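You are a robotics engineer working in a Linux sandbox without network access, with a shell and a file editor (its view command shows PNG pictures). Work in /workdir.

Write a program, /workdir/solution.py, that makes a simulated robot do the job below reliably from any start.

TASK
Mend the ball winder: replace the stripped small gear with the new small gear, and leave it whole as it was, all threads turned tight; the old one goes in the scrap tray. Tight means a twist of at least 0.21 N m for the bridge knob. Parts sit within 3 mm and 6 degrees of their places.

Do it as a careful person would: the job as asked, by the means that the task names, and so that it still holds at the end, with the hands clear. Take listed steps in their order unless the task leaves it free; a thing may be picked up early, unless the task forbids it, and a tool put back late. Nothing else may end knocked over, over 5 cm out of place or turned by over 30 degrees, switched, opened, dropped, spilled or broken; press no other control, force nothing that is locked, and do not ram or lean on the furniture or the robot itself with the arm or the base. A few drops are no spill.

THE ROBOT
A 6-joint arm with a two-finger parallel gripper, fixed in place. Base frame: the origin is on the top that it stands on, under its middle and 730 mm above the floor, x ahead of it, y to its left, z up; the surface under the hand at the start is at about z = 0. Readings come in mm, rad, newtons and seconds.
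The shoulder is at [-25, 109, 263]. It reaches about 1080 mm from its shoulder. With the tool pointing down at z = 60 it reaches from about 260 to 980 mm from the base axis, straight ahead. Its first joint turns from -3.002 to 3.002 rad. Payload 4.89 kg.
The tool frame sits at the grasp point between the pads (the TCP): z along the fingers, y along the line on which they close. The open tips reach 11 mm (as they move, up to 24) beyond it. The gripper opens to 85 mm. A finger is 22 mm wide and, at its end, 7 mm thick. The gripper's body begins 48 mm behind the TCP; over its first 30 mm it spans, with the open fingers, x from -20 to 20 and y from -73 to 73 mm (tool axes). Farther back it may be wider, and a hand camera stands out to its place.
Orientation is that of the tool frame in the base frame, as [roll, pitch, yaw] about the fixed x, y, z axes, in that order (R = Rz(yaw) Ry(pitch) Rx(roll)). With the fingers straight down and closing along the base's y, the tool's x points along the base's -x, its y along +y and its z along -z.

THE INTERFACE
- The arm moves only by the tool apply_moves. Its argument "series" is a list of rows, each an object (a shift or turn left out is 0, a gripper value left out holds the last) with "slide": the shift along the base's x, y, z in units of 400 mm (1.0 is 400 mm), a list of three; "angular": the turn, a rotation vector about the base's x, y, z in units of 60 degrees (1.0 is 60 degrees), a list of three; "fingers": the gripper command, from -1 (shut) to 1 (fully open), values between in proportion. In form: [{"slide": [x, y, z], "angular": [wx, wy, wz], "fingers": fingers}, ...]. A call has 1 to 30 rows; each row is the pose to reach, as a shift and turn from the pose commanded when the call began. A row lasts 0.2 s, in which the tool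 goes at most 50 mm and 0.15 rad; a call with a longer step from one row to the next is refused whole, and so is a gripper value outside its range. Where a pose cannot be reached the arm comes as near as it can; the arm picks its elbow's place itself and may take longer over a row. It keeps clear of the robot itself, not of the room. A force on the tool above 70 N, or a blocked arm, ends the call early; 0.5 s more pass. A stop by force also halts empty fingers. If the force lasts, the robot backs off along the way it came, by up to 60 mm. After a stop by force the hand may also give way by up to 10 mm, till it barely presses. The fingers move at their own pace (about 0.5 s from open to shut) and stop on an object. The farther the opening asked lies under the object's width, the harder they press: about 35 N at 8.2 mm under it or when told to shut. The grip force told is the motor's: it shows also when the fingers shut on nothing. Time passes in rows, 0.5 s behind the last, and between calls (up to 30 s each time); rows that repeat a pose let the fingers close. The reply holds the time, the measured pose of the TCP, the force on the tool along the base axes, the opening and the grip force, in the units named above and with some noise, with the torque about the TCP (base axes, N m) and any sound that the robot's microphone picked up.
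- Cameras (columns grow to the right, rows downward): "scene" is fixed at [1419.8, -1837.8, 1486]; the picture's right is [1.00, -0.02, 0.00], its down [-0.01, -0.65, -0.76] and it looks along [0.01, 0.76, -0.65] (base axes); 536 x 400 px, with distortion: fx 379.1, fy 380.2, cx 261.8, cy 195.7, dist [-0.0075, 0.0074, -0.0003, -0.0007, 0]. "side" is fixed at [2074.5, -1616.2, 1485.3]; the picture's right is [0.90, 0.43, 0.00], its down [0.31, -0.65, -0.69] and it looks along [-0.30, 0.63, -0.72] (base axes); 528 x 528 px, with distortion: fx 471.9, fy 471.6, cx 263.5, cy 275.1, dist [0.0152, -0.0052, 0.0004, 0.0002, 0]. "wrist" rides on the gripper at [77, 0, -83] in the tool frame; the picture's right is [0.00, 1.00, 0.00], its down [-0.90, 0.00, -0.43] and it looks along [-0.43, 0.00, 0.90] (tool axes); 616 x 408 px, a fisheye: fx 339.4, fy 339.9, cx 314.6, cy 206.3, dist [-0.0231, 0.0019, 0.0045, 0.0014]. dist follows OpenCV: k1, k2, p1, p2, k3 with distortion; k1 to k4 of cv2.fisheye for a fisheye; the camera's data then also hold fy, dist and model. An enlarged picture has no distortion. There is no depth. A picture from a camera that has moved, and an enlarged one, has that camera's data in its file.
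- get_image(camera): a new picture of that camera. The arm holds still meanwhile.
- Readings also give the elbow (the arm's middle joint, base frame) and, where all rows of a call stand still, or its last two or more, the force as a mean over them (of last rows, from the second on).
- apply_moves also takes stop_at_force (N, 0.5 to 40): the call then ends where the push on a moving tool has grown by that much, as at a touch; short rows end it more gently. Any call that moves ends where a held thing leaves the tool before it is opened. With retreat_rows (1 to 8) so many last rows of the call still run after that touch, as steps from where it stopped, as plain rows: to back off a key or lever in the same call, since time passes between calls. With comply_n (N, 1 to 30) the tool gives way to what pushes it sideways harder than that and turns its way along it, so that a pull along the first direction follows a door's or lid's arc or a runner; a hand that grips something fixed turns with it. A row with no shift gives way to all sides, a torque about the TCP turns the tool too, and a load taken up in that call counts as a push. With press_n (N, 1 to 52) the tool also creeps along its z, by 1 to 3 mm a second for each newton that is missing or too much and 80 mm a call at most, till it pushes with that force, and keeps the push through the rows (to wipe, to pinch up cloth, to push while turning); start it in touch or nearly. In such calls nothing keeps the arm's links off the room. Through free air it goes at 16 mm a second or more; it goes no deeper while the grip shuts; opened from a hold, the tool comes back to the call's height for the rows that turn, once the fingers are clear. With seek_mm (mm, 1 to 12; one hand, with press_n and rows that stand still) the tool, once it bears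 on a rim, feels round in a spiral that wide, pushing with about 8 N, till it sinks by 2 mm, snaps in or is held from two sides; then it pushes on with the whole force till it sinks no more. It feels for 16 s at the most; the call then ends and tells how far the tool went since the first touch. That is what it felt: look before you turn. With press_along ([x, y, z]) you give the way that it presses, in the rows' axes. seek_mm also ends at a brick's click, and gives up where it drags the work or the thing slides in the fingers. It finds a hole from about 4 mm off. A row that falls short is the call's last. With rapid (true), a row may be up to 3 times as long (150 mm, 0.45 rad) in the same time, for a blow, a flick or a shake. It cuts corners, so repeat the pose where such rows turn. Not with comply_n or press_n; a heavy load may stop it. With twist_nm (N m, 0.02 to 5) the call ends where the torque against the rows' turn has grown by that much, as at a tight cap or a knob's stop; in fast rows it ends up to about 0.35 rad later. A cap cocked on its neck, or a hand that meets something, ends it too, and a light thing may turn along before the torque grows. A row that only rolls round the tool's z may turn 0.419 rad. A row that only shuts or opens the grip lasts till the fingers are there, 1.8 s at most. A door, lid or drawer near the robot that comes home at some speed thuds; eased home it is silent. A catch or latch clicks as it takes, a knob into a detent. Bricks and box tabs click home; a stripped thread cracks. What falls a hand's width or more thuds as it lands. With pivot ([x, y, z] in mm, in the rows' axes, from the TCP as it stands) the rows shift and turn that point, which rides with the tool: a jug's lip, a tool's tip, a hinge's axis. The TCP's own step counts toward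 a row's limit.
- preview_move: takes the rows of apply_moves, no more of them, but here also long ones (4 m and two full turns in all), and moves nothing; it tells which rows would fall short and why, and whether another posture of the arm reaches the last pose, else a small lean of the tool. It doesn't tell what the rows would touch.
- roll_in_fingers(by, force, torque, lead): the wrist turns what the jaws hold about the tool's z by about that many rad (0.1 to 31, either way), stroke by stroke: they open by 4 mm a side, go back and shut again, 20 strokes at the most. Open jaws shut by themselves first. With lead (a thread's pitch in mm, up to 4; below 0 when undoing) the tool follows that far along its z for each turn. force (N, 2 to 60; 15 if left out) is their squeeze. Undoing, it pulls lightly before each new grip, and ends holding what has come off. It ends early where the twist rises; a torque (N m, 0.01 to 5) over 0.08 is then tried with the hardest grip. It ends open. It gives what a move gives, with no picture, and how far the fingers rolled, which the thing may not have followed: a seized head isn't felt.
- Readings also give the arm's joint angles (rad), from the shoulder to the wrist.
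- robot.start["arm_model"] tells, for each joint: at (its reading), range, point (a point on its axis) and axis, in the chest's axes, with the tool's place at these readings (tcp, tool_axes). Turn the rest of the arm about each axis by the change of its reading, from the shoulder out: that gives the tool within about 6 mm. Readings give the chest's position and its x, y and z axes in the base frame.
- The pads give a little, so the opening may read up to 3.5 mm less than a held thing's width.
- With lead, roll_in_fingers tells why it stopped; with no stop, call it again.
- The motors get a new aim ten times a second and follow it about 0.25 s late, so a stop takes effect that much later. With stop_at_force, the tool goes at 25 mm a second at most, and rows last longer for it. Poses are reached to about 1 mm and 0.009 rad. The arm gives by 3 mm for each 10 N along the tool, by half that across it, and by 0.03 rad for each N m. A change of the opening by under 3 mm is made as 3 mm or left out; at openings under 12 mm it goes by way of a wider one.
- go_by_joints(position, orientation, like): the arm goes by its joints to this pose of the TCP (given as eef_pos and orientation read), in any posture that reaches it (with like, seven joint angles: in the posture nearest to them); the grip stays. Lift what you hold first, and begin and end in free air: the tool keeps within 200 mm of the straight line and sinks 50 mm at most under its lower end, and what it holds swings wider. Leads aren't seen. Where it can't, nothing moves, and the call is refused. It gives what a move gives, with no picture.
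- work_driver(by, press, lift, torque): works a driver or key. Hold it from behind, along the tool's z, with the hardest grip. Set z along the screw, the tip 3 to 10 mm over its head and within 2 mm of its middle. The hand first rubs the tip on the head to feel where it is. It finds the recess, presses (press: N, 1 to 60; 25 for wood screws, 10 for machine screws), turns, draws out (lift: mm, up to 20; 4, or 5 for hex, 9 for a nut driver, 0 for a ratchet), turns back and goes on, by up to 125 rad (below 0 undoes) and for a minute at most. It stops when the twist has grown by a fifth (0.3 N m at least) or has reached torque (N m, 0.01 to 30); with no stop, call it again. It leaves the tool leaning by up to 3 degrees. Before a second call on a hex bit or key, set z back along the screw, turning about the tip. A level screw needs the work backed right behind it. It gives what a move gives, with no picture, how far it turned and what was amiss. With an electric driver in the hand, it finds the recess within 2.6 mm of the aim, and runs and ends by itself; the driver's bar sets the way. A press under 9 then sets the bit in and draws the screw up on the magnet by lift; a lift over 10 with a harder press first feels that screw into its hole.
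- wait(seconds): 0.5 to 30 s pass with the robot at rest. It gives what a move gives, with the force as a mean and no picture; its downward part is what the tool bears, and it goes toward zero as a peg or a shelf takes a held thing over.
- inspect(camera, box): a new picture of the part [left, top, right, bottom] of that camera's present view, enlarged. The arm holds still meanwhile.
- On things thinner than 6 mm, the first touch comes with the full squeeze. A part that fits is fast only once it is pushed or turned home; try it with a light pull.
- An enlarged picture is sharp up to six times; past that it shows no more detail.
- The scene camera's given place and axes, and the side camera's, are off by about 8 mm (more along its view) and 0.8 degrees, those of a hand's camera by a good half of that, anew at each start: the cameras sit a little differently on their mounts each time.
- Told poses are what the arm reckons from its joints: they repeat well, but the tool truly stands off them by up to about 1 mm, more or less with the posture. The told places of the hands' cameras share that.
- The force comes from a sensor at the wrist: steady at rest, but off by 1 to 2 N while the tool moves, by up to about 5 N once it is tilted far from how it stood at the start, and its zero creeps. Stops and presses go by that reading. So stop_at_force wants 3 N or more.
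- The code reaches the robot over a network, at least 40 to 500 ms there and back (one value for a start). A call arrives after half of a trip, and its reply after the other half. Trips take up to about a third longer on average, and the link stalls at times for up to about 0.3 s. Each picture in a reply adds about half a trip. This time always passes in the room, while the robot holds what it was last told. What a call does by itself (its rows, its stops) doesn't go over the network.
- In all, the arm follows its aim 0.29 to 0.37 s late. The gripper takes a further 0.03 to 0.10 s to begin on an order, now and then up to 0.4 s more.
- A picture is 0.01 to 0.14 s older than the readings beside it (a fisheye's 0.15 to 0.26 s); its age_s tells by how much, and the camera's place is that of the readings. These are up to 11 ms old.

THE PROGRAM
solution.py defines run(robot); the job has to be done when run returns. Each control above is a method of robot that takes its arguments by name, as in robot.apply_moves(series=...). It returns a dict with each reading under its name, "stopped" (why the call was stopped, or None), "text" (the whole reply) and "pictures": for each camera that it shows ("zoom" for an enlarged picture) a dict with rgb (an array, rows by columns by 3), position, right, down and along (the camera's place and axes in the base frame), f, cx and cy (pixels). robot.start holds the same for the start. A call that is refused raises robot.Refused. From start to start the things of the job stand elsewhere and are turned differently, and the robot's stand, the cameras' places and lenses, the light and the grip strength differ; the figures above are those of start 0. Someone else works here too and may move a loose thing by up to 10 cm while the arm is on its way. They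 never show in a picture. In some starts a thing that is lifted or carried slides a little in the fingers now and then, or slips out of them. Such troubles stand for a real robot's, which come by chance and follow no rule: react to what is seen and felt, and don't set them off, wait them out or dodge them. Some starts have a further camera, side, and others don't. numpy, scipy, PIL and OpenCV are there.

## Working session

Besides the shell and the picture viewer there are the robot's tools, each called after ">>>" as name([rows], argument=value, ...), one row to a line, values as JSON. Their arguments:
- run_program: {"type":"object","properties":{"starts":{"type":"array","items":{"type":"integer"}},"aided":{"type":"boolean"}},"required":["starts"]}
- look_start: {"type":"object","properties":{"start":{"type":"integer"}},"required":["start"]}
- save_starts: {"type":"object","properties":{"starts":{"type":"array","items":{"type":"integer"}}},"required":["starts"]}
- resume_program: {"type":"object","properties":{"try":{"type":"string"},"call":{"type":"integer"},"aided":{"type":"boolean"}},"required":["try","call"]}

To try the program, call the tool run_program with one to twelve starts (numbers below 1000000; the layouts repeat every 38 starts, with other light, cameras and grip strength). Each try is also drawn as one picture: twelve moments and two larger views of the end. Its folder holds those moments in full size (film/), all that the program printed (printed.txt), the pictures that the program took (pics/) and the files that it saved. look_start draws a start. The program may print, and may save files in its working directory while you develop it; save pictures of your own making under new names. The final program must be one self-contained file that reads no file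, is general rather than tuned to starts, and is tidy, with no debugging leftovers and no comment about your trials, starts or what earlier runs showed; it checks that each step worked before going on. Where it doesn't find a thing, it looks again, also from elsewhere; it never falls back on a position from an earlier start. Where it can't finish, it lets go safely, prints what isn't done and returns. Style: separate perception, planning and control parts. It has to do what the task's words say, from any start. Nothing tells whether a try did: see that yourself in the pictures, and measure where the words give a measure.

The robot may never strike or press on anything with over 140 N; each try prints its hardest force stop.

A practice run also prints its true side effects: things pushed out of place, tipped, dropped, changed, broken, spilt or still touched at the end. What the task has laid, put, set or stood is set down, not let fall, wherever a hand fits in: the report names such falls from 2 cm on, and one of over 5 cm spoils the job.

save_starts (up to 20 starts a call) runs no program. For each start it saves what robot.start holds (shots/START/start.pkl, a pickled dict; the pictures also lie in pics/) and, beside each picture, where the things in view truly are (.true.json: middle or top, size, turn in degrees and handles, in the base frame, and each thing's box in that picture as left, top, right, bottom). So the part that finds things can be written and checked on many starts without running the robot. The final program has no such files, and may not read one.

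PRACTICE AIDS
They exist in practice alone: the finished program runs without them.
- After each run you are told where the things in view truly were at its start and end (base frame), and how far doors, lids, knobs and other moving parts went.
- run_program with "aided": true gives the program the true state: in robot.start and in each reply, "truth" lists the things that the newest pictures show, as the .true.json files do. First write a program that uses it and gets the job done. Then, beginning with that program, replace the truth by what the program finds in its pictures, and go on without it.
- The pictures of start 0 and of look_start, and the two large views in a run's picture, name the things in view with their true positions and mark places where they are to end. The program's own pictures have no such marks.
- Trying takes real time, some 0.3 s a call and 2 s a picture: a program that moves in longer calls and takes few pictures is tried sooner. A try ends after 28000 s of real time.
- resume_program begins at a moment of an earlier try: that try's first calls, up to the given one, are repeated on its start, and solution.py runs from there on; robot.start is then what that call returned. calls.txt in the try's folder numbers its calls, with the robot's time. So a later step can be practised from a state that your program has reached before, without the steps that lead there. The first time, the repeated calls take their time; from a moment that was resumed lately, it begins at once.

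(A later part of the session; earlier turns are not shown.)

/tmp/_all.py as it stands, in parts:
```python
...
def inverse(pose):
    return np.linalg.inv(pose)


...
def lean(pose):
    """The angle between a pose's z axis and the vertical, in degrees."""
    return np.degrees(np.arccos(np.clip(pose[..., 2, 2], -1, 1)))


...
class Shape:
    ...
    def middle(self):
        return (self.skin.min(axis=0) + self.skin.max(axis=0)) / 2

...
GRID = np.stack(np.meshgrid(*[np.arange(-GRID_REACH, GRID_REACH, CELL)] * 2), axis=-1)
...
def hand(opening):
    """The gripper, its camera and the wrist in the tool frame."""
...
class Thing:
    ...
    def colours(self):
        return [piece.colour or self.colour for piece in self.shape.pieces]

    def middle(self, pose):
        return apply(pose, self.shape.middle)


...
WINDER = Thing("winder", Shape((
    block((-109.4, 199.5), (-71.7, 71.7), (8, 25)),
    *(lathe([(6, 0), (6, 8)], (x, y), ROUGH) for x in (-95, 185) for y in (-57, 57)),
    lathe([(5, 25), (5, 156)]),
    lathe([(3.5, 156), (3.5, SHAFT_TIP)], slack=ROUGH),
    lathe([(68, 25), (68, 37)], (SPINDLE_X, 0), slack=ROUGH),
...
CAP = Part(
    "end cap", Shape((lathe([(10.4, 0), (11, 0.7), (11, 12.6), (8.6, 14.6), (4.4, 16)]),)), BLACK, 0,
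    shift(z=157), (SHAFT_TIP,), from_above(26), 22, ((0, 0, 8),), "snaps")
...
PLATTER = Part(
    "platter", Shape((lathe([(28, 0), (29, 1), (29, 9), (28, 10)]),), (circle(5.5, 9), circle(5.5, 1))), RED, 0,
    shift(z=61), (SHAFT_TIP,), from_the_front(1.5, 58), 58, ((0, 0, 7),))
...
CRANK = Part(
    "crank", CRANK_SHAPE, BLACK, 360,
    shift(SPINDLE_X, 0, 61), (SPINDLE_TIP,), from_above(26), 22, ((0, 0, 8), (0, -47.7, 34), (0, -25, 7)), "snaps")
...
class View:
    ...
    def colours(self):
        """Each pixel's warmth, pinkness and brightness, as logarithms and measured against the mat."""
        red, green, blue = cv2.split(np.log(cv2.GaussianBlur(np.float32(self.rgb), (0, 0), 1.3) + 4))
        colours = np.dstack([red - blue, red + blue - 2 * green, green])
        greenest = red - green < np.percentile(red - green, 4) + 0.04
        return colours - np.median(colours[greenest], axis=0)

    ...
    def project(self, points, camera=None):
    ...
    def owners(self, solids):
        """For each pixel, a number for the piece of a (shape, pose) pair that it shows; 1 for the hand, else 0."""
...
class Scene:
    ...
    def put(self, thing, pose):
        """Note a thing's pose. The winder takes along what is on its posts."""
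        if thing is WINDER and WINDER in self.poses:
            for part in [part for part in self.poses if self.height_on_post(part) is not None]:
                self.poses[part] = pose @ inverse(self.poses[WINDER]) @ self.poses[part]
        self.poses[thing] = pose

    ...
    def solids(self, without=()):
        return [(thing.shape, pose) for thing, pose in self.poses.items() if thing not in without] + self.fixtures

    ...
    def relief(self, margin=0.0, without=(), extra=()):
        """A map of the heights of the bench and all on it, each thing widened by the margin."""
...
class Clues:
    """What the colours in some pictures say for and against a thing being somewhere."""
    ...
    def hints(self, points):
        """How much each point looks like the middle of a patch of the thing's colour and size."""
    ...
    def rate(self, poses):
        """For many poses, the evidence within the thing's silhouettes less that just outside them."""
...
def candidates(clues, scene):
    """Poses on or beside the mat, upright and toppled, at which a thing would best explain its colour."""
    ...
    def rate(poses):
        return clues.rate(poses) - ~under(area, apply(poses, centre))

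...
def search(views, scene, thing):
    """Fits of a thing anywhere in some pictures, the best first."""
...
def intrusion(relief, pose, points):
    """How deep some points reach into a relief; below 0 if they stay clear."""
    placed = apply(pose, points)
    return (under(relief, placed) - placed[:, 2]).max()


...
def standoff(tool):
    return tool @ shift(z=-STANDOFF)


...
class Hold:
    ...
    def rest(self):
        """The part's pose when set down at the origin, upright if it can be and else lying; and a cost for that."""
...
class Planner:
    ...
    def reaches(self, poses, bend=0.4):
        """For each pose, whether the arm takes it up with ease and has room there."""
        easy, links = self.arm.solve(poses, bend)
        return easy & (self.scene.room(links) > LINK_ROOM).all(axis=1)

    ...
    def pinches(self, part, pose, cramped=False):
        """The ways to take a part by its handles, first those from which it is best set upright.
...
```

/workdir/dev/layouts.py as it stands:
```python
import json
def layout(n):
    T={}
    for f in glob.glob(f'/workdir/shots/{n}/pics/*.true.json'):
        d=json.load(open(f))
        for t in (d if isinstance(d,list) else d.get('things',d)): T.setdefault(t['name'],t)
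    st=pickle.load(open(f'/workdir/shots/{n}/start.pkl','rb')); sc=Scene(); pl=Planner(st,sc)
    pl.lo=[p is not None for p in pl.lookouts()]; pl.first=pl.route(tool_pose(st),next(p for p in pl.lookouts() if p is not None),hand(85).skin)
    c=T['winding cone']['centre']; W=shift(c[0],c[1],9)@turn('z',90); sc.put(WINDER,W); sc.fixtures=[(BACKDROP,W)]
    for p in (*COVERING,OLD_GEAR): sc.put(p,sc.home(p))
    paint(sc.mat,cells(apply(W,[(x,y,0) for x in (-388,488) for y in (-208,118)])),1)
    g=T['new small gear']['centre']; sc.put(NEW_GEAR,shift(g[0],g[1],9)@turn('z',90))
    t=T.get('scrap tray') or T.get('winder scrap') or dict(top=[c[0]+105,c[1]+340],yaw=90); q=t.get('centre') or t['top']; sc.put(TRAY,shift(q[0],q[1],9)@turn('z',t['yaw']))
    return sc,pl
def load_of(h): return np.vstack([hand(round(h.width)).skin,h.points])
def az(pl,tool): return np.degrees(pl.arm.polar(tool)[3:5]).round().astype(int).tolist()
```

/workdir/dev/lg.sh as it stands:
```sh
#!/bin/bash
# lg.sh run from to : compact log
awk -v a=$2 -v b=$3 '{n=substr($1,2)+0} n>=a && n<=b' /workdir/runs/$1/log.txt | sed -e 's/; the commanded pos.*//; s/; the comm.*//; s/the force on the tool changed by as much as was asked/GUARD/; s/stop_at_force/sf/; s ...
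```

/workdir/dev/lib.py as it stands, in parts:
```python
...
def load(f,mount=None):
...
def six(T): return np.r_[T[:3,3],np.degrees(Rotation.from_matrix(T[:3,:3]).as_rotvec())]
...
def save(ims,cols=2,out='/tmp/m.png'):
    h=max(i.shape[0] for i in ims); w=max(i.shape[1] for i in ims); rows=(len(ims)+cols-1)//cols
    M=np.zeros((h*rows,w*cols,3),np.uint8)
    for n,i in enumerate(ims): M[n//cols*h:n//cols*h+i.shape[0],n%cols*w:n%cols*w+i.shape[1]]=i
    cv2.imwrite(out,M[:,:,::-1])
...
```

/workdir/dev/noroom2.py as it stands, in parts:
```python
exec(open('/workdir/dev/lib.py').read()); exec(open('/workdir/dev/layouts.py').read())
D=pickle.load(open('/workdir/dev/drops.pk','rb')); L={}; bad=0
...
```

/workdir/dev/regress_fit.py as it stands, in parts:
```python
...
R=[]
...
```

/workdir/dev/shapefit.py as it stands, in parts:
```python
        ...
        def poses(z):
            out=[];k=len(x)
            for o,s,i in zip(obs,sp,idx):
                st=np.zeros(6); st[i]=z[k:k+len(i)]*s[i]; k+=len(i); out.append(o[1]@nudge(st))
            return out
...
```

```bash
cd /workdir && echo 5004; dev/lg.sh 028_start5004 50 100 190 | grep -v ' 84.8 \| 85' | head -32; echo 5001; dev/lg.sh 028_start5001 85 108 190 | grep -v ' 84.8 \| 85' | head -16;  echo 5005; dev/lg.sh 028_start5005 150 206 190 | grep -v ' 84.8 \| 85' | head -12; cat dev/show.py
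```

```text
5004
[50 136s] inhand v_0050 end cap 0.95 slid [ 0.2 1. -0.1 -0. -0.2 0. ] at [264.9 432.4 199.6] err [0.9 1.4 0.6] yaw 90.0/90.0 lean 0.5/0
[50 136s] PARK end cap
[50 136s] spot end cap [212. 692. 9.1] lean 0 hand [-0.1 0. ]
[50 136s] INJECTED DROP end cap 3 14
[51 143s] 14 p [252. 565.6 163.8] o [0 0] f [-0.3 -0.6 0.3] tz 0.01 w 0.0 36.3 stopped: the held thing left the tool 
[51 143s] TROUBLE it slipped from the fingers <- move/park/travel/fly/follow/run/call
[51 143s] RECOVER end cap
[52 144s] 3 p [252. 565.6 163.8] o [0 0] f [-0.3 -0.5 0.3] tz 0.01 w 36.0 0.1 
[53 147s] 8 p [251.9 565.6 224.3] o [0 0] f [-0.4 0.3 -0.6] tz 0.02 w 36.0 0.1 
[53 147s] FIND end cap 
[55 150s] SEARCH v_0055 1 end cap [0.0, 0.0, 0.0, 0.0, 0.0] at [251.4 466.6 17.6] err [-11.6 -19.4 -56.4] yaw -1.0/90.0 lean 0.0/0
[59 159s] SEARCH v_0059 2 end cap [0.95, 0.81, 0.8, 0.77, 0.74] at [263.5 486.8 74.5] err [0.5 0.8 0.5] yaw -4.2/90.0 lean 0.0/0
[59 159s] EXAMINE end cap at [263.5 486.8 74.5] err [0.5 0.8 0.5] yaw -4.2/90.0 lean 0.0/0
[71 180s] SEARCH v_0071 8 end cap [0.97, 0.96, 0.91, 0.49, 0.49] at [264.2 487. 74.1] err [1.2 1. 0.1] yaw 16.9/90.0 lean 0.0/0
[71 180s] TAKE end cap 
[71 180s] grasp end cap [264.2 487. 92.1] [76.9 0. ] w 22 rest lean 0 usual
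[72 192s] 15 p [264.9 487.4 151.8] o [77 0] f [0.3 1. 0.4] tz 0.01 w 35.5 0.1 
[73 192s] sight v_0073 end cap 0.91 moved [-0.4 -0.2 -0.1] at [263.8 486.7 74. ] err [0.8 0.7 0. ] yaw 16.9/90.0 lean 0.0/0
[74 194s] 3 p [264.1 487. 151.4] o [77 0] f [0.4 0.6 0.1] tz 0.02 w 35.5 0.1 
[75 198s] 14 {'sf': 6.0} p [263. 486.2 92.5] o [77 0] f [-0.5 0.6 0.7] tz 0.03 w 35.5 0.0 
[77 198s] sight v_0077 end cap 0.46 moved [-0.2 0.7 0.1] at [263.5 487.4 74.2] err [0.5 1.4 0.2] yaw 16.9/90.0 lean 0.0/0
[78 201s] 5 p [264. 486.5 152.5] o [77 0] f [-0.6 0.1 0.3] tz 0.02 w 35.5 0.0 
[78 201s] grasp end cap [263.8 486.7 92. ] [76.9 0. ] w 22 rest lean 0 usual
[79 203s] 4 p [263.8 486.4 160.4] o [77 0] f [-0.1 0.6 -0.6] tz 0.02 w 35.5 0.0 
[80 205s] 4 {'sf': 6.0} p [263.7 487.1 151.7] o [77 0] f [-0.4 0.5 0.8] tz 0.04 w 35.5 0.1 
[81 205s] sight v_0081 end cap 0.95 moved [ 0.1 0. -0. ] at [263.9 486.8 74. ] err [ 0.9 0.8 -0. ] yaw 16.9/90.0 lean 0.0/0
[82 207s] 3 p [263.8 487.2 151.7] o [77 0] f [0.1 0.1 0.8] tz 0.02 w 35.5 0.0 
[83 211s] 14 {'sf': 6.0} p [264.3 486.6 92.6] o [77 0] f [-0.1 0.9 0.5] tz 0.01 w 35.5 0.0 
[85 211s] sight v_0085 end cap 0.00 moved [ 0.1 -0.1 -0. ] at [264. 486.7 74. ] err [ 1. 0.7 -0. ] yaw 16.9/90.0 lean 0.0/0
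[86 214s] 5 p [263.3 486.9 151.7] o [77 0] f [-0.1 0. 0.3] tz 0.0 w 35.5 0.0 
[86 214s] grasp end cap [263.9 486.8 92. ] [76.9 0. ] w 22 rest lean 0 usual
[87 216s] 4 p [264.2 486.2 160.6] o [77 0] f [-0.1 0.3 0.2] tz -0.01 w 35.5 0.1 
5001
[85 187s] 3 p [273.7 430.2 92.1] o [ 0 55] f [ 1. -1.9 -0.4] tz 0.12 w 58.0 41.7 
[86 194s] 27 {'sf': 12} p [273.6 430.3 213.2] o [ 0 55] f [-0.1 0.8 -0.6] tz 0.03 w 58.0 41.7 
[88 194s] inhand v_0088 platter 0.97 slid [-0. 1. 0.2 -0.2 0. -0. ] at [264.4 430.7 196.8] err [-0.6 -0.3 0.8] yaw 89.7/88.0 lean 0.3/1
[88 194s] PARK platter
[88 194s] spot platter [224. 236. 9.2] lean 0 hand [-0.1 55. ]
[88 194s] INJECTED DROP platter 2 13
[89 201s] 13 p [258.1 320.5 188.6] o [ 0 55] f [ 0. 0.9 -0.1] tz 0.07 w 0.0 32.1 stopped: the held thing left the tool 
[89 201s] TROUBLE it slipped from the fingers <- move/park/travel/fly/follow/run/call
[89 201s] RECOVER platter
[90 203s] 3 p [258.2 320.5 188.5] o [ 0 55] f [ 0.1 0.9 -0.1] tz 0.08 w 72.0 0.0 
[91 205s] 8 p [307.3 320.5 222.7] o [ 0 55] f [-0.3 0.9 -0.1] tz 0.04 w 72.0 0.0 
[91 205s] FIND platter 
[93 208s] SEARCH v_0093 1 platter [0.83, 0.83, 0.83, 0.83, 0.83] at [229.1 402.6 49.2] err [ -4.9 2.6 -11.8] yaw 100.2/-101.0 lean 55.3/123
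[93 208s] EXAMINE platter at [229.1 402.6 49.2] err [ -4.9 2.6 -11.8] yaw 100.2/-101.0 lean 55.3/123
[105 228s] SEARCH v_0105 8 platter [1.0, 1.0, 1.0, 1.0, 1.0] at [233.2 399.9 61.1] err [-0.8 -0.1 0.1] yaw -78.3/-101.0 lean 56.9/123
[105 228s] TAKE platter 
5005
[150 334s] SEARCH v_0150 1 crank [0.54, 0.48, 0.46, 0.43, 0.42] at [240.3 579.8 47.2] err [-117.7 -216.2 15.2] yaw 143.7/153.0 lean 65.9/92
[150 334s] EXAMINE crank at [240.3 579.8 47.2] err [-117.7 -216.2 15.2] yaw 143.7/153.0 lean 65.9/92
[162 354s] SEARCH v_0162 8 crank [0.0, 0.0, 0.0, 0.0, 0.0] at [357.2 796.7 32.3] err [-0.8 0.7 0.3] yaw 148.2/153.0 lean 90.8/92
[162 354s] EXAMINE crank at [293. 618. 78.7] err [ -65. -178. 46.7] yaw -77.6/153.0 lean 108.6/92
[174 378s] SEARCH v_0174 8 crank [0.0, 0.0, 0.0, 0.0, 0.0] at [357.1 796. 32.8] err [-0.9 -0. 0.8] yaw 146.0/153.0 lean 89.6/92
[178 391s] SEARCH v_0178 2 crank [0.54, 0.41, 0.44, 0.38, 0.32] at [236.8 373.4 48.8] err [-121.2 -422.6 16.8] yaw -107.5/153.0 lean 82.7/92
[178 391s] EXAMINE crank at [236.8 373.4 48.8] err [-121.2 -422.6 16.8] yaw -107.5/153.0 lean 82.7/92
[190 411s] SEARCH v_0190 8 crank [0.53, 0.3, 0.23, 0.2, 0.12] at [259. 362.2 34.7] err [ -99. -433.8 2.7] yaw -6.1/153.0 lean 137.0/92
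[190 411s] EXAMINE crank at [232.9 597.7 49.8] err [-125.1 -198.3 17.8] yaw -54.7/153.0 lean 61.5/92
[202 438s] SEARCH v_0202 8 crank [0.0, 0.0, 0.0, 0.0, 0.0] at [357.4 795.4 33.9] err [-0.6 -0.6 1.9] yaw 141.8/153.0 lean 87.9/92
[202 438s] TAKE crank 
[202 438s] TROUBLE the hand has no room to take it <- run/run/move/take/reach_for/grasp
# usage: show.py rundir n1 n2 ... ; shows the saved views with the believed poses
exec(open('/workdir/dev/lib.py').read())
ims=[]
for a in sys.argv[1:]:
    if not a.isdigit(): run=glob.glob(f'/workdir/runs/{a}')[0]; continue
    v=load(f'{run}/v_{int(a):04d}.pk'); items=v.scene.solids()+([(v.part.shape,v.tool@v.held)] if v.part else [])
    im=overlay(v,items,k=1) if v.fisheye else cv2.resize(overlay(v,items,k=1),(408,408),interpolation=cv2.INTER_AREA)
    ims.append(label(im,run.split('/')[-1]+' '+a))
save(ims,min(3,len(ims)))
```

```bash
cd /workdir && python3 dev/show.py 028_start5004 76 77 84 028_start5001 95 101 104 028_start5005 150 161 177
```

```text
Traceback (most recent call last):
  File "/workdir/dev/show.py", line 6, in <module>
    v=load(f'{run}/v_{int(a):04d}.pk'); items=v.scene.solids()+([(v.part.shape,v.tool@v.held)] if v.part else [])
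  File "<string>", line 8, in load
FileNotFoundError: [Errno 2] No such file or directory: '/workdir/runs/028_start5005/v_0177.pk'
```

View /tmp/m.png

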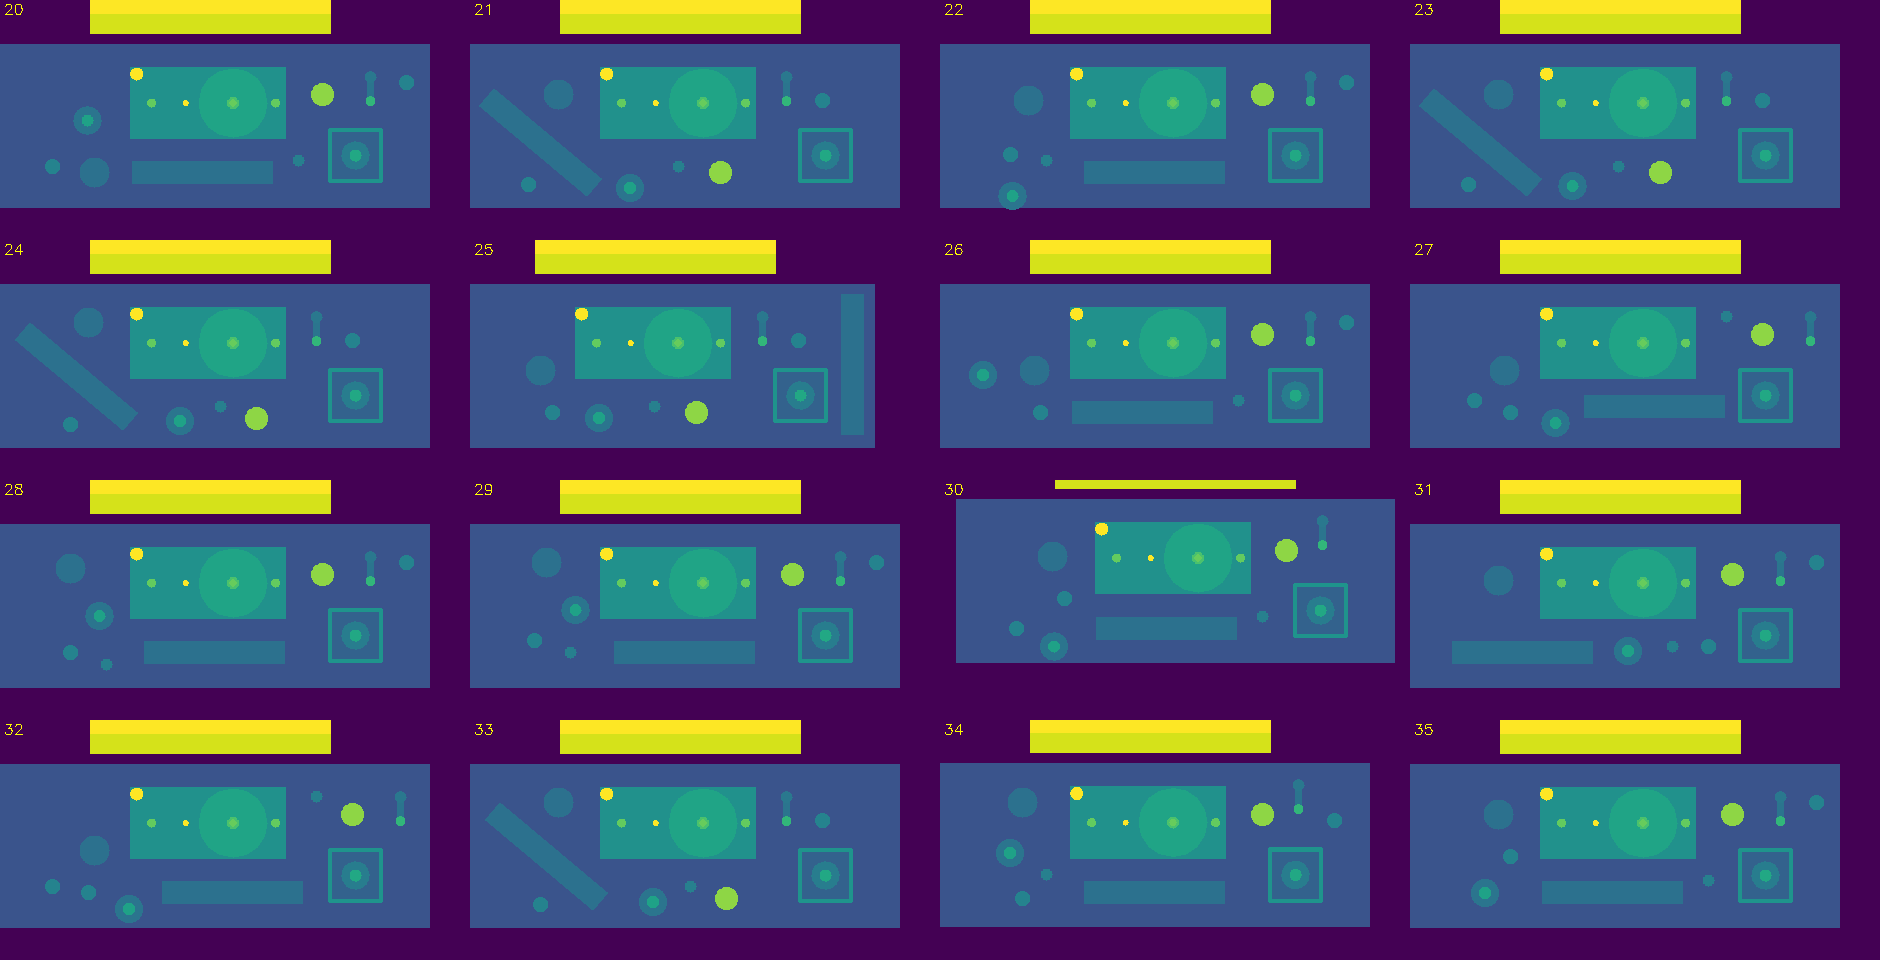

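```bash
cd /workdir && python3 dev/show.py 028_start5004 76 77 84 028_start5001 95 101 104 028_start5005 150 161 178
```

```text
(no output)
```

View /tmp/m.png

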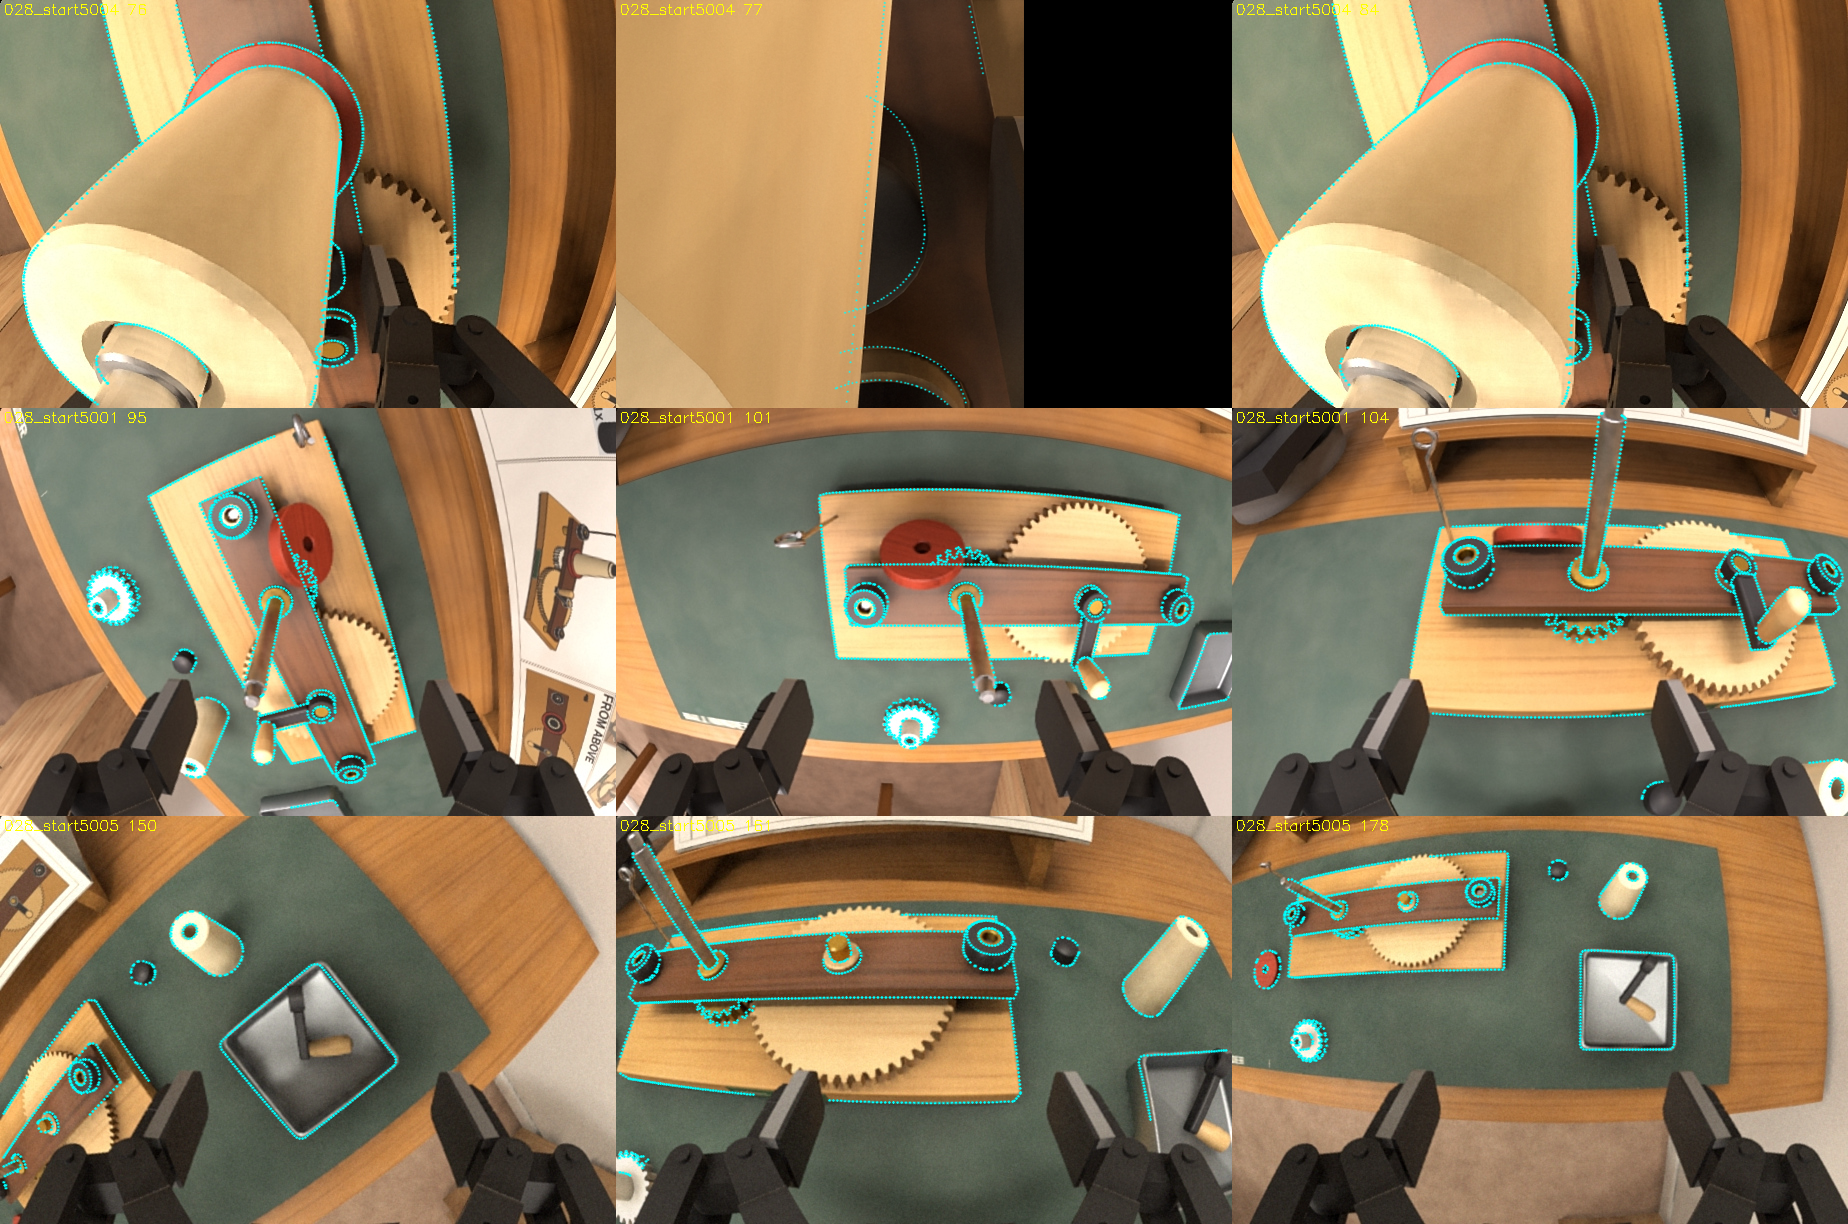

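```bash
cd /workdir && cat > /tmp/t6.py <<'EOF'
exec(open('/workdir/dev/lib.py').read()); exec(open('/workdir/dev/layouts.py').read())
sc0,pl=layout(5001%38)
V=[load(f'/workdir/runs/028_start5001/v_{n:04d}.pk') for n in (95,96,98,99,101,102,104,105)]; sc=pl.scene=V[0].scene
fit=search(V,sc,PLATTER)[0]; sc.put(PLATTER,fit.pose); W=sc.poses[WINDER]; print(six(inverse(W)@fit.pose))
for cr in (False,True):
    rel=sc.relief(0 if cr else 3,without=[PLATTER]); R=[]
    for t,h in pl.pinches(PLATTER,fit.pose,cr):
        d=[max(intrusion(rel,q,pc.skin) for q in (t,standoff(t))) for pc in hand(h.opening).pieces]; R.append((max(d),az(pl,t),round(h.width),np.round(d),round(lean(h.rest[0])),bool(pl.reaches([t])[0]) if max(d)<5 else None))
    print(len(R))
    for r in sorted(R,key=lambda r:r[0])[:6]: print(r)
for n in (150,178):
    v=load(f'/workdir/runs/028_start5005/v_{n:04d}.pk'); sc=v.scene; cl=Clues([v],CRANK,sc.solids([CRANK]))
    print(n,[(CRANK.middle(p).round().tolist(),round(lean(p)),round(float(cl.rate(p[None])[0]),2)) for p in candidates(cl,sc)])
    P=np.array([[358,796,32.]]); print(cl.hints(P))
    G=np.c_[GRID[::4,::4][sc.mat[::4,::4]>0],np.full((sc.mat[::4,::4]>0).sum(),25)]; hh=cl.hints(G); print(hh.max(),G[hh.argmax()], hh[np.linalg.norm(G-P,axis=1)<40].max())
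    ims=globals().setdefault('ims',[]); ims.append(np.dstack([np.uint8((cl.charts[0][...,k]+1)*127) for k in (0,0,2)]))
save(ims,2)
EOF
OMP_NUM_THREADS=1 python3 /tmp/t6.py
```

```text
[-30.03  27.36  48.64 -34.57  57.9  106.69]
52
(np.float64(34.80733250182982), [0, 0], 58, array([ -40.,   -3.,  -94., -142.,    6.,   35.,    6.,  -36.]), 5, None)
(np.float64(34.80733250182982), [180, 0], 58, array([ -40.,   -3., -126., -106.,    6.,  -36.,    6.,   35.]), 14, None)
(np.float64(38.55183440281854), [0, -10], 58, array([ -61., -116.,  -98.,  -31.,   34.,   39.,    5.,  -38.]), 4, None)
(np.float64(38.55183440281854), [180, 10], 58, array([ -61., -116., -141., -109.,    5.,  -38.,   34.,   39.]), 9, None)
(np.float64(38.80733250182982), [0, 0], 58, array([ -36.,    1.,  -90., -138.,   10.,   39.,   10.,  -32.]), 10, None)
(np.float64(38.80733250182982), [180, 0], 58, array([ -36.,    1., -122., -102.,   10.,  -32.,   10.,   39.]), 14, None)
780
(np.float64(7.295777800632216), [165, 30], 57, array([ -72.,  -55.,  -25., -120.,    7.,  -38.,  -19.,  -57.]), 13, None)
(np.float64(7.420777800632216), [165, 30], 57, array([ -65.,  -42.,  -13., -120.,    7.,  -49.,  -16.,  -55.]), 13, None)
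(np.float64(7.520791925996747), [15, 0], 58, array([ -40.,  -79.,  -90., -142.,    8.,  -16.,  -24.,  -66.]), 13, None)
(np.float64(7.520791925996747), [-165, 0], 58, array([ -40.,  -79., -126.,  -13.,  -24.,  -66.,    8.,  -16.]), 18, None)
(np.float64(7.544457053200965), [0, 0], 58, array([ -40.,   -3.,  -94., -142.,    8.,  -16.,    8.,  -30.]), 13, None)
(np.float64(7.544457053200965), [180, 0], 58, array([ -40.,   -3., -126., -110.,    8.,  -30.,    8.,  -16.]), 14, None)
150 [([315.0, 625.0, 56.0], 0, -0.04), ([285.0, 618.0, 95.0], 0, -0.06), ([261.0, 574.0, 34.0], 0, -0.06), ([233.0, 581.0, 47.0], 43, 0.13), ([237.0, 578.0, 46.0], 68, 0.13), ([270.0, 578.0, 23.0], 130, 0.09), ([295.0, 621.0, 78.0], 120, 0.09), ([242.0, 582.0, 43.0], 79, 0.08), ([241.0, 582.0, 46.0], 68, 0.07)]
[-0.02]
0.30413938 [248. 568.  25.] 0.06191372
178 [([254.0, 607.0, 34.0], 0, -0.06), ([288.0, 623.0, 106.0], 0, -0.14), ([237.0, 605.0, 38.0], 0, -0.16), ([264.0, 615.0, 105.0], 74, 0.16), ([261.0, 614.0, 101.0], 70, 0.15), ([240.0, 603.0, 46.0], 73, 0.1), ([242.0, 603.0, 48.0], 65, 0.09), ([261.0, 618.0, 95.0], 71, 0.09), ([233.0, 601.0, 48.0], 51, 0.08)]
[-0.03]
0.3074577 [248. 600.  25.] 0.105684996
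```

View /tmp/m.png

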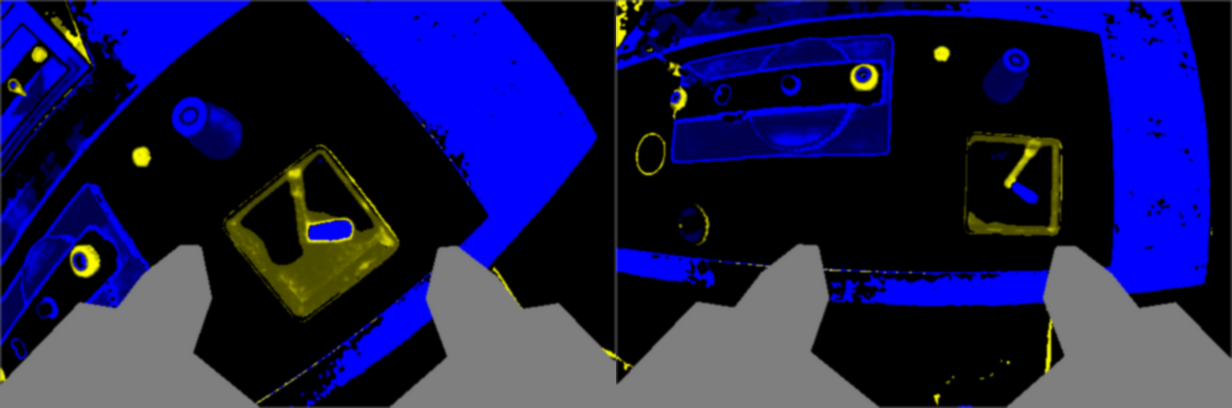

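```bash
cd /workdir && cat > /tmp/t7.py <<'EOF'
exec(open('/workdir/dev/lib.py').read())
ims=[]
for n in (150,178):
    v=load(f'/workdir/runs/028_start5005/v_{n:04d}.pk'); sc=v.scene; o=v.owners(sc.solids([CRANK]))
    ims.append(np.uint8(np.random.default_rng(1).integers(0,255,(256,3))[o]*.5+v.rgb*.5))
    px=v.project(CAP.middle(sc.poses[CAP])[None])[0].astype(int); k=o[px[1],px[0]]; print(k,(o==k).sum(),np.median(v.colours[o==k],axis=0),v.colours[px[1],px[0]])
save(ims,2)
EOF
OMP_NUM_THREADS=1 python3 /tmp/t7.py
```

```text
9 667 [ 0.04  0.12 -0.29] [ 0.06  0.26 -0.04]
9 465 [ 0.03  0.11 -0.33] [ 0.05  0.25 -0.13]
```

View /tmp/m.png

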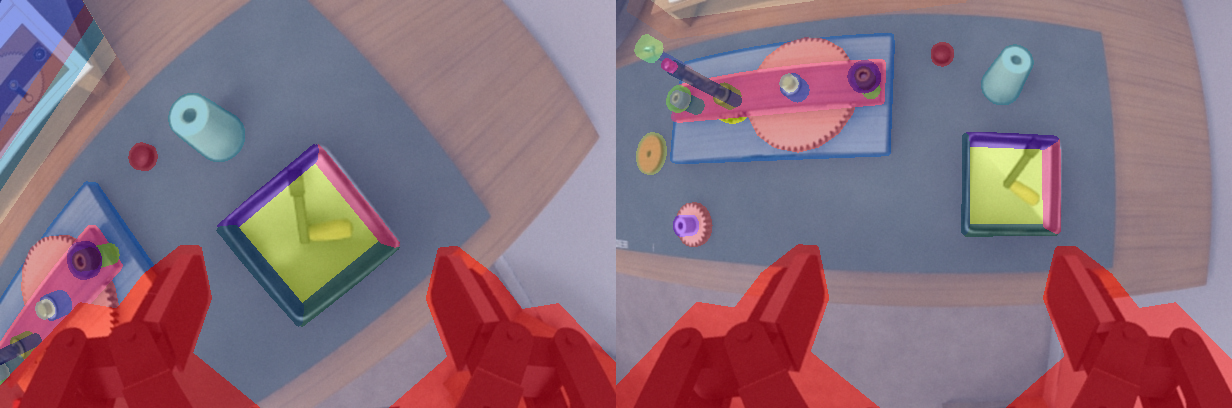

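```bash
cd /workdir && ls dev; ls -d runs/02[3-8]* | tr '\n' ' '; head -30 dev/regress_find.py; ls runs/025_start3 | head -5; grep -l 025 dev/*.py
```

```text
b.sh
base.py
bench.py
benchshow.py
benchsum.py
build.sh
cases.pk
cases.py
colourstats.py
drops.pk
droptest.py
e1.py
ed.py
ik.py
layouts.py
lg.sh
lib.py
mont.py
mount0.pkl
mount8.pkl
multishow.py
noroom.py
noroom2.py
plantest.py
regress_find.py
regress_fit.py
regress_sum.py
scatter.py
shapefit.py
show.py
startfind.py
sum.sh
t1.py
t2.py
t3.py
t4.py
runs/023_start1 runs/023_start21 runs/023_start3 runs/023_start4 runs/023_start5 runs/023_start6 runs/023_start7 runs/023_start8 runs/024_start0 runs/024_start1 runs/024_start10 runs/024_start11 runs/024_start12 runs/024_start13 runs/024_start14 runs/024_start15 runs/024_start16 runs/024_start17 runs/024_start2 runs/024_start9 runs/025_start3 runs/025_start4 runs/025_start6 runs/025_start9 runs/026_start4 runs/027_start0 runs/027_start3 runs/028_start5001 runs/028_start5002 runs/028_start5003 runs/028_start5004 runs/028_start5005 runs/028_start5006 exec(open('/workdir/dev/lib.py').read())
RANDOM.random(int(sys.argv[1]) if sys.argv[1:] else 0)
bad=0;n=0;t0=time.time()
for run in sorted(glob.glob('runs/02[2-9]_*')):
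    F=sorted(glob.glob(run+'/v_*.pk'))
    if not F: continue
    v=load(F[0]); f=search_winder(v); t=true(v,'winding cone'); n+=1
    if f.support<.75: bad+=1; print(run[5:],round(float(f.support),2),(origin(f.pose)-t[0]['centre'])[:2].round(0) if t else None,round(heading(f.pose)),end=' | ')
print('bad',bad,'of',n,'%.1f s each'%((time.time()-t0)/n))
calls.txt
film
film.png
log.txt
printed.txt
dev/cases.py
```

```bash
cd /workdir && cat dev/bench.py dev/benchsum.py dev/b.sh; head -c 1500 dev/cases.py
```

```text
exec(open('/workdir/dev/lib.py').read())
import collections
cases=pickle.load(open('dev/cases.pk','rb')); rng=np.random.default_rng(2); G=collections.defaultdict(list)
for c in cases: G[c[1].replace('left ','').replace('right ',''),'none' if c[2] is None else 'multi' if isinstance(c[0],list) else 'tilt' if c[2]['tilt']>10 else 'up'].append(c)
part=int(sys.argv[1]); N=int(sys.argv[2]); only=sys.argv[3:]
res=[]
for gi,(k,L) in enumerate(sorted(G.items())):
    idx=rng.permutation(len(L))[:N]
    if gi%2!=part or (only and not any(o in ' '.join(k) for o in only)): continue
    for i in idx:
        f,n,t=L[i]; V=[load(x) for x in (f if isinstance(f,list) else [f])]; v=V[-1]; f=v.name; th=THINGS[n]; v.scene.poses.pop(th,None); t0=time.time()
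        W=[x for x in V if x.fisheye]; cl=Clues(W,th,v.scene.solids()); P=candidates(cl,v.scene); R=cl.rate(np.array(P)) if P else []; t1=time.time(); fits=[]
        for p,r in zip(P,R):
            fit=tumbled(V,v.scene,th,p) if lean(p)>1 else sight(V,v.scene,th,p)
            lk,sh=likeness(W,th,fit.pose,v.scene.solids())
            e=lambda p:(np.linalg.norm(apply(p,th.shape.middle)-t['centre']),abs(lean(p)-t['tilt']) if th not in (PLATTER,BRIDGE) else abs(wrapped(lean(p)-t['tilt'],180))) if t else (np.nan,np.nan)
            fits.append(dict(rate=cl.rate(fit.pose[None])[0],up=lean(p)<1,sup=fit.support,lk=lk,sh=sh,e0=e(p),e=e(fit.pose),pose=fit.pose,p0=p))
        res.append((k,f,n,t,fits,t1-t0,time.time()-t1))
pickle.dump(res,open(f'/tmp/bench{part}.pk','wb'))
import pickle,numpy as np,collections,sys
res=pickle.load(open('/tmp/bench0.pk','rb'))+pickle.load(open('/tmp/bench1.pk','rb'))
G=collections.defaultdict(list)
for r in res: G[r[0]].append(r)
merit=lambda x:x['sup']*min(1,x['lk']/0.8)*min(1,x['sh']/0.4)*(1+0.1*x['up'])
for k,L in sorted(G.items()):
    B=[max(r[4],key=merit) if r[4] else None for r in L]
    if k[1]=='none': print(k,len(L),'false merits',sorted([(round(float(merit(b)),2),round(float(b['rate']),2)) if b else (0,0) for b in B])[::-1][:4]); continue
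    ok=[b is not None and b['e'][0]<12 and b['e'][1]<15 for b in B]; near=[b is not None and b['e'][0]<20 for b in B]
    has=[any(x['e'][0]<12 and x['e'][1]<15 for x in r[4]) for r in L]
    g=[b for b,o in zip(B,ok) if o]; q=lambda key:np.percentile([b[key] for b in g],[0,50]).round(2) if g else ''
    print(k,len(L),'ok',sum(ok),'has',sum(has),'near',sum(near),'sup',q('sup'),'lk',q('lk'),'rate',q('rate'),'err',np.median([b['e'] for b in g],axis=0).round(1) if g else '','t %.1f %.1f'%tuple(np.mean([r[5:] for r in L],axis=0)))
    if len(sys.argv)>1:
        for r,b,o in zip(L,B,ok):
            if not o: print('     ',r[1][5:-3],r[3]['tilt'],b and {a:np.round(b[a],2).tolist() for a in ('rate','sup','lk','sh','e')})
export OMP_NUM_THREADS=1 OPENBLAS_NUM_THREADS=1; cd /workdir; (python3 dev/bench.py 0 "$@" & python3 dev/bench.py 1 "$@"; wait) 2>&1 | tail -8; python3 dev/benchsum.py $V
# builds /tmp/cases.pk : (file, thing, truth or None)
exec(open('/workdir/dev/lib.py').read())
NAMES = {CAP: 'end cap', CONE: 'winding cone', PLATTER: 'platter', CRANK: 'winder crank', LEFT_KNOB: 'bridge knob', RIGHT_KNOB: 'bridge knob',
         BRIDGE: 'gear bridge', OLD_GEAR: 'stripped small gear', NEW_GEAR: 'new small gear', TRAY: 'scrap tray'}
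rng=np.random.default_rng(1); out=[]
for f in sorted(glob.glob('runs/02[2-5]_*/v_*.pk')):
    d=pickle.load(open(f,'rb'))
    if not d['fisheye'] or 'winder' not in d['poses'] or np.allclose(d['mount'],LEVEL) or d['part']: continue
    if d['tool'][2,3]<100: continue
    v=load(f)
    for th,name in NAMES.items():
        L=true(v,name)
        if name=='bridge knob':
            other=LEFT_KNOB if th is RIGHT_KNOB else RIGHT_KNOB
            if other not in v.scene.poses: continue
            L=[t for t in L if np.linalg.norm(t['centre']-origin(v.scene.poses[other]))>40]
            if len(L)>1: continue
        if not L and (th is TRAY and true(v,'winder scrap')): continue
        if not L: out.append((f,th.name,None)); continue
        t=L[0]; c=np.array([t['centre']],float)
        if th is not TRAY and np.linalg.norm((c[0]-apply(v.scene.home(th),th.shape.middle))[:2])*(0 if 'start6' in f and '025' in f and c[0,2]>45 else 1)<6 or (th is BRIDGE and c[0,2]>50): continue
        px=v.project(c)
        if not v.contains(px,35)[0] or not v.visible(c)[0] or np.linalg.norm(c-origin(v.camera))>520: continue
        out.append((f,th.na
```

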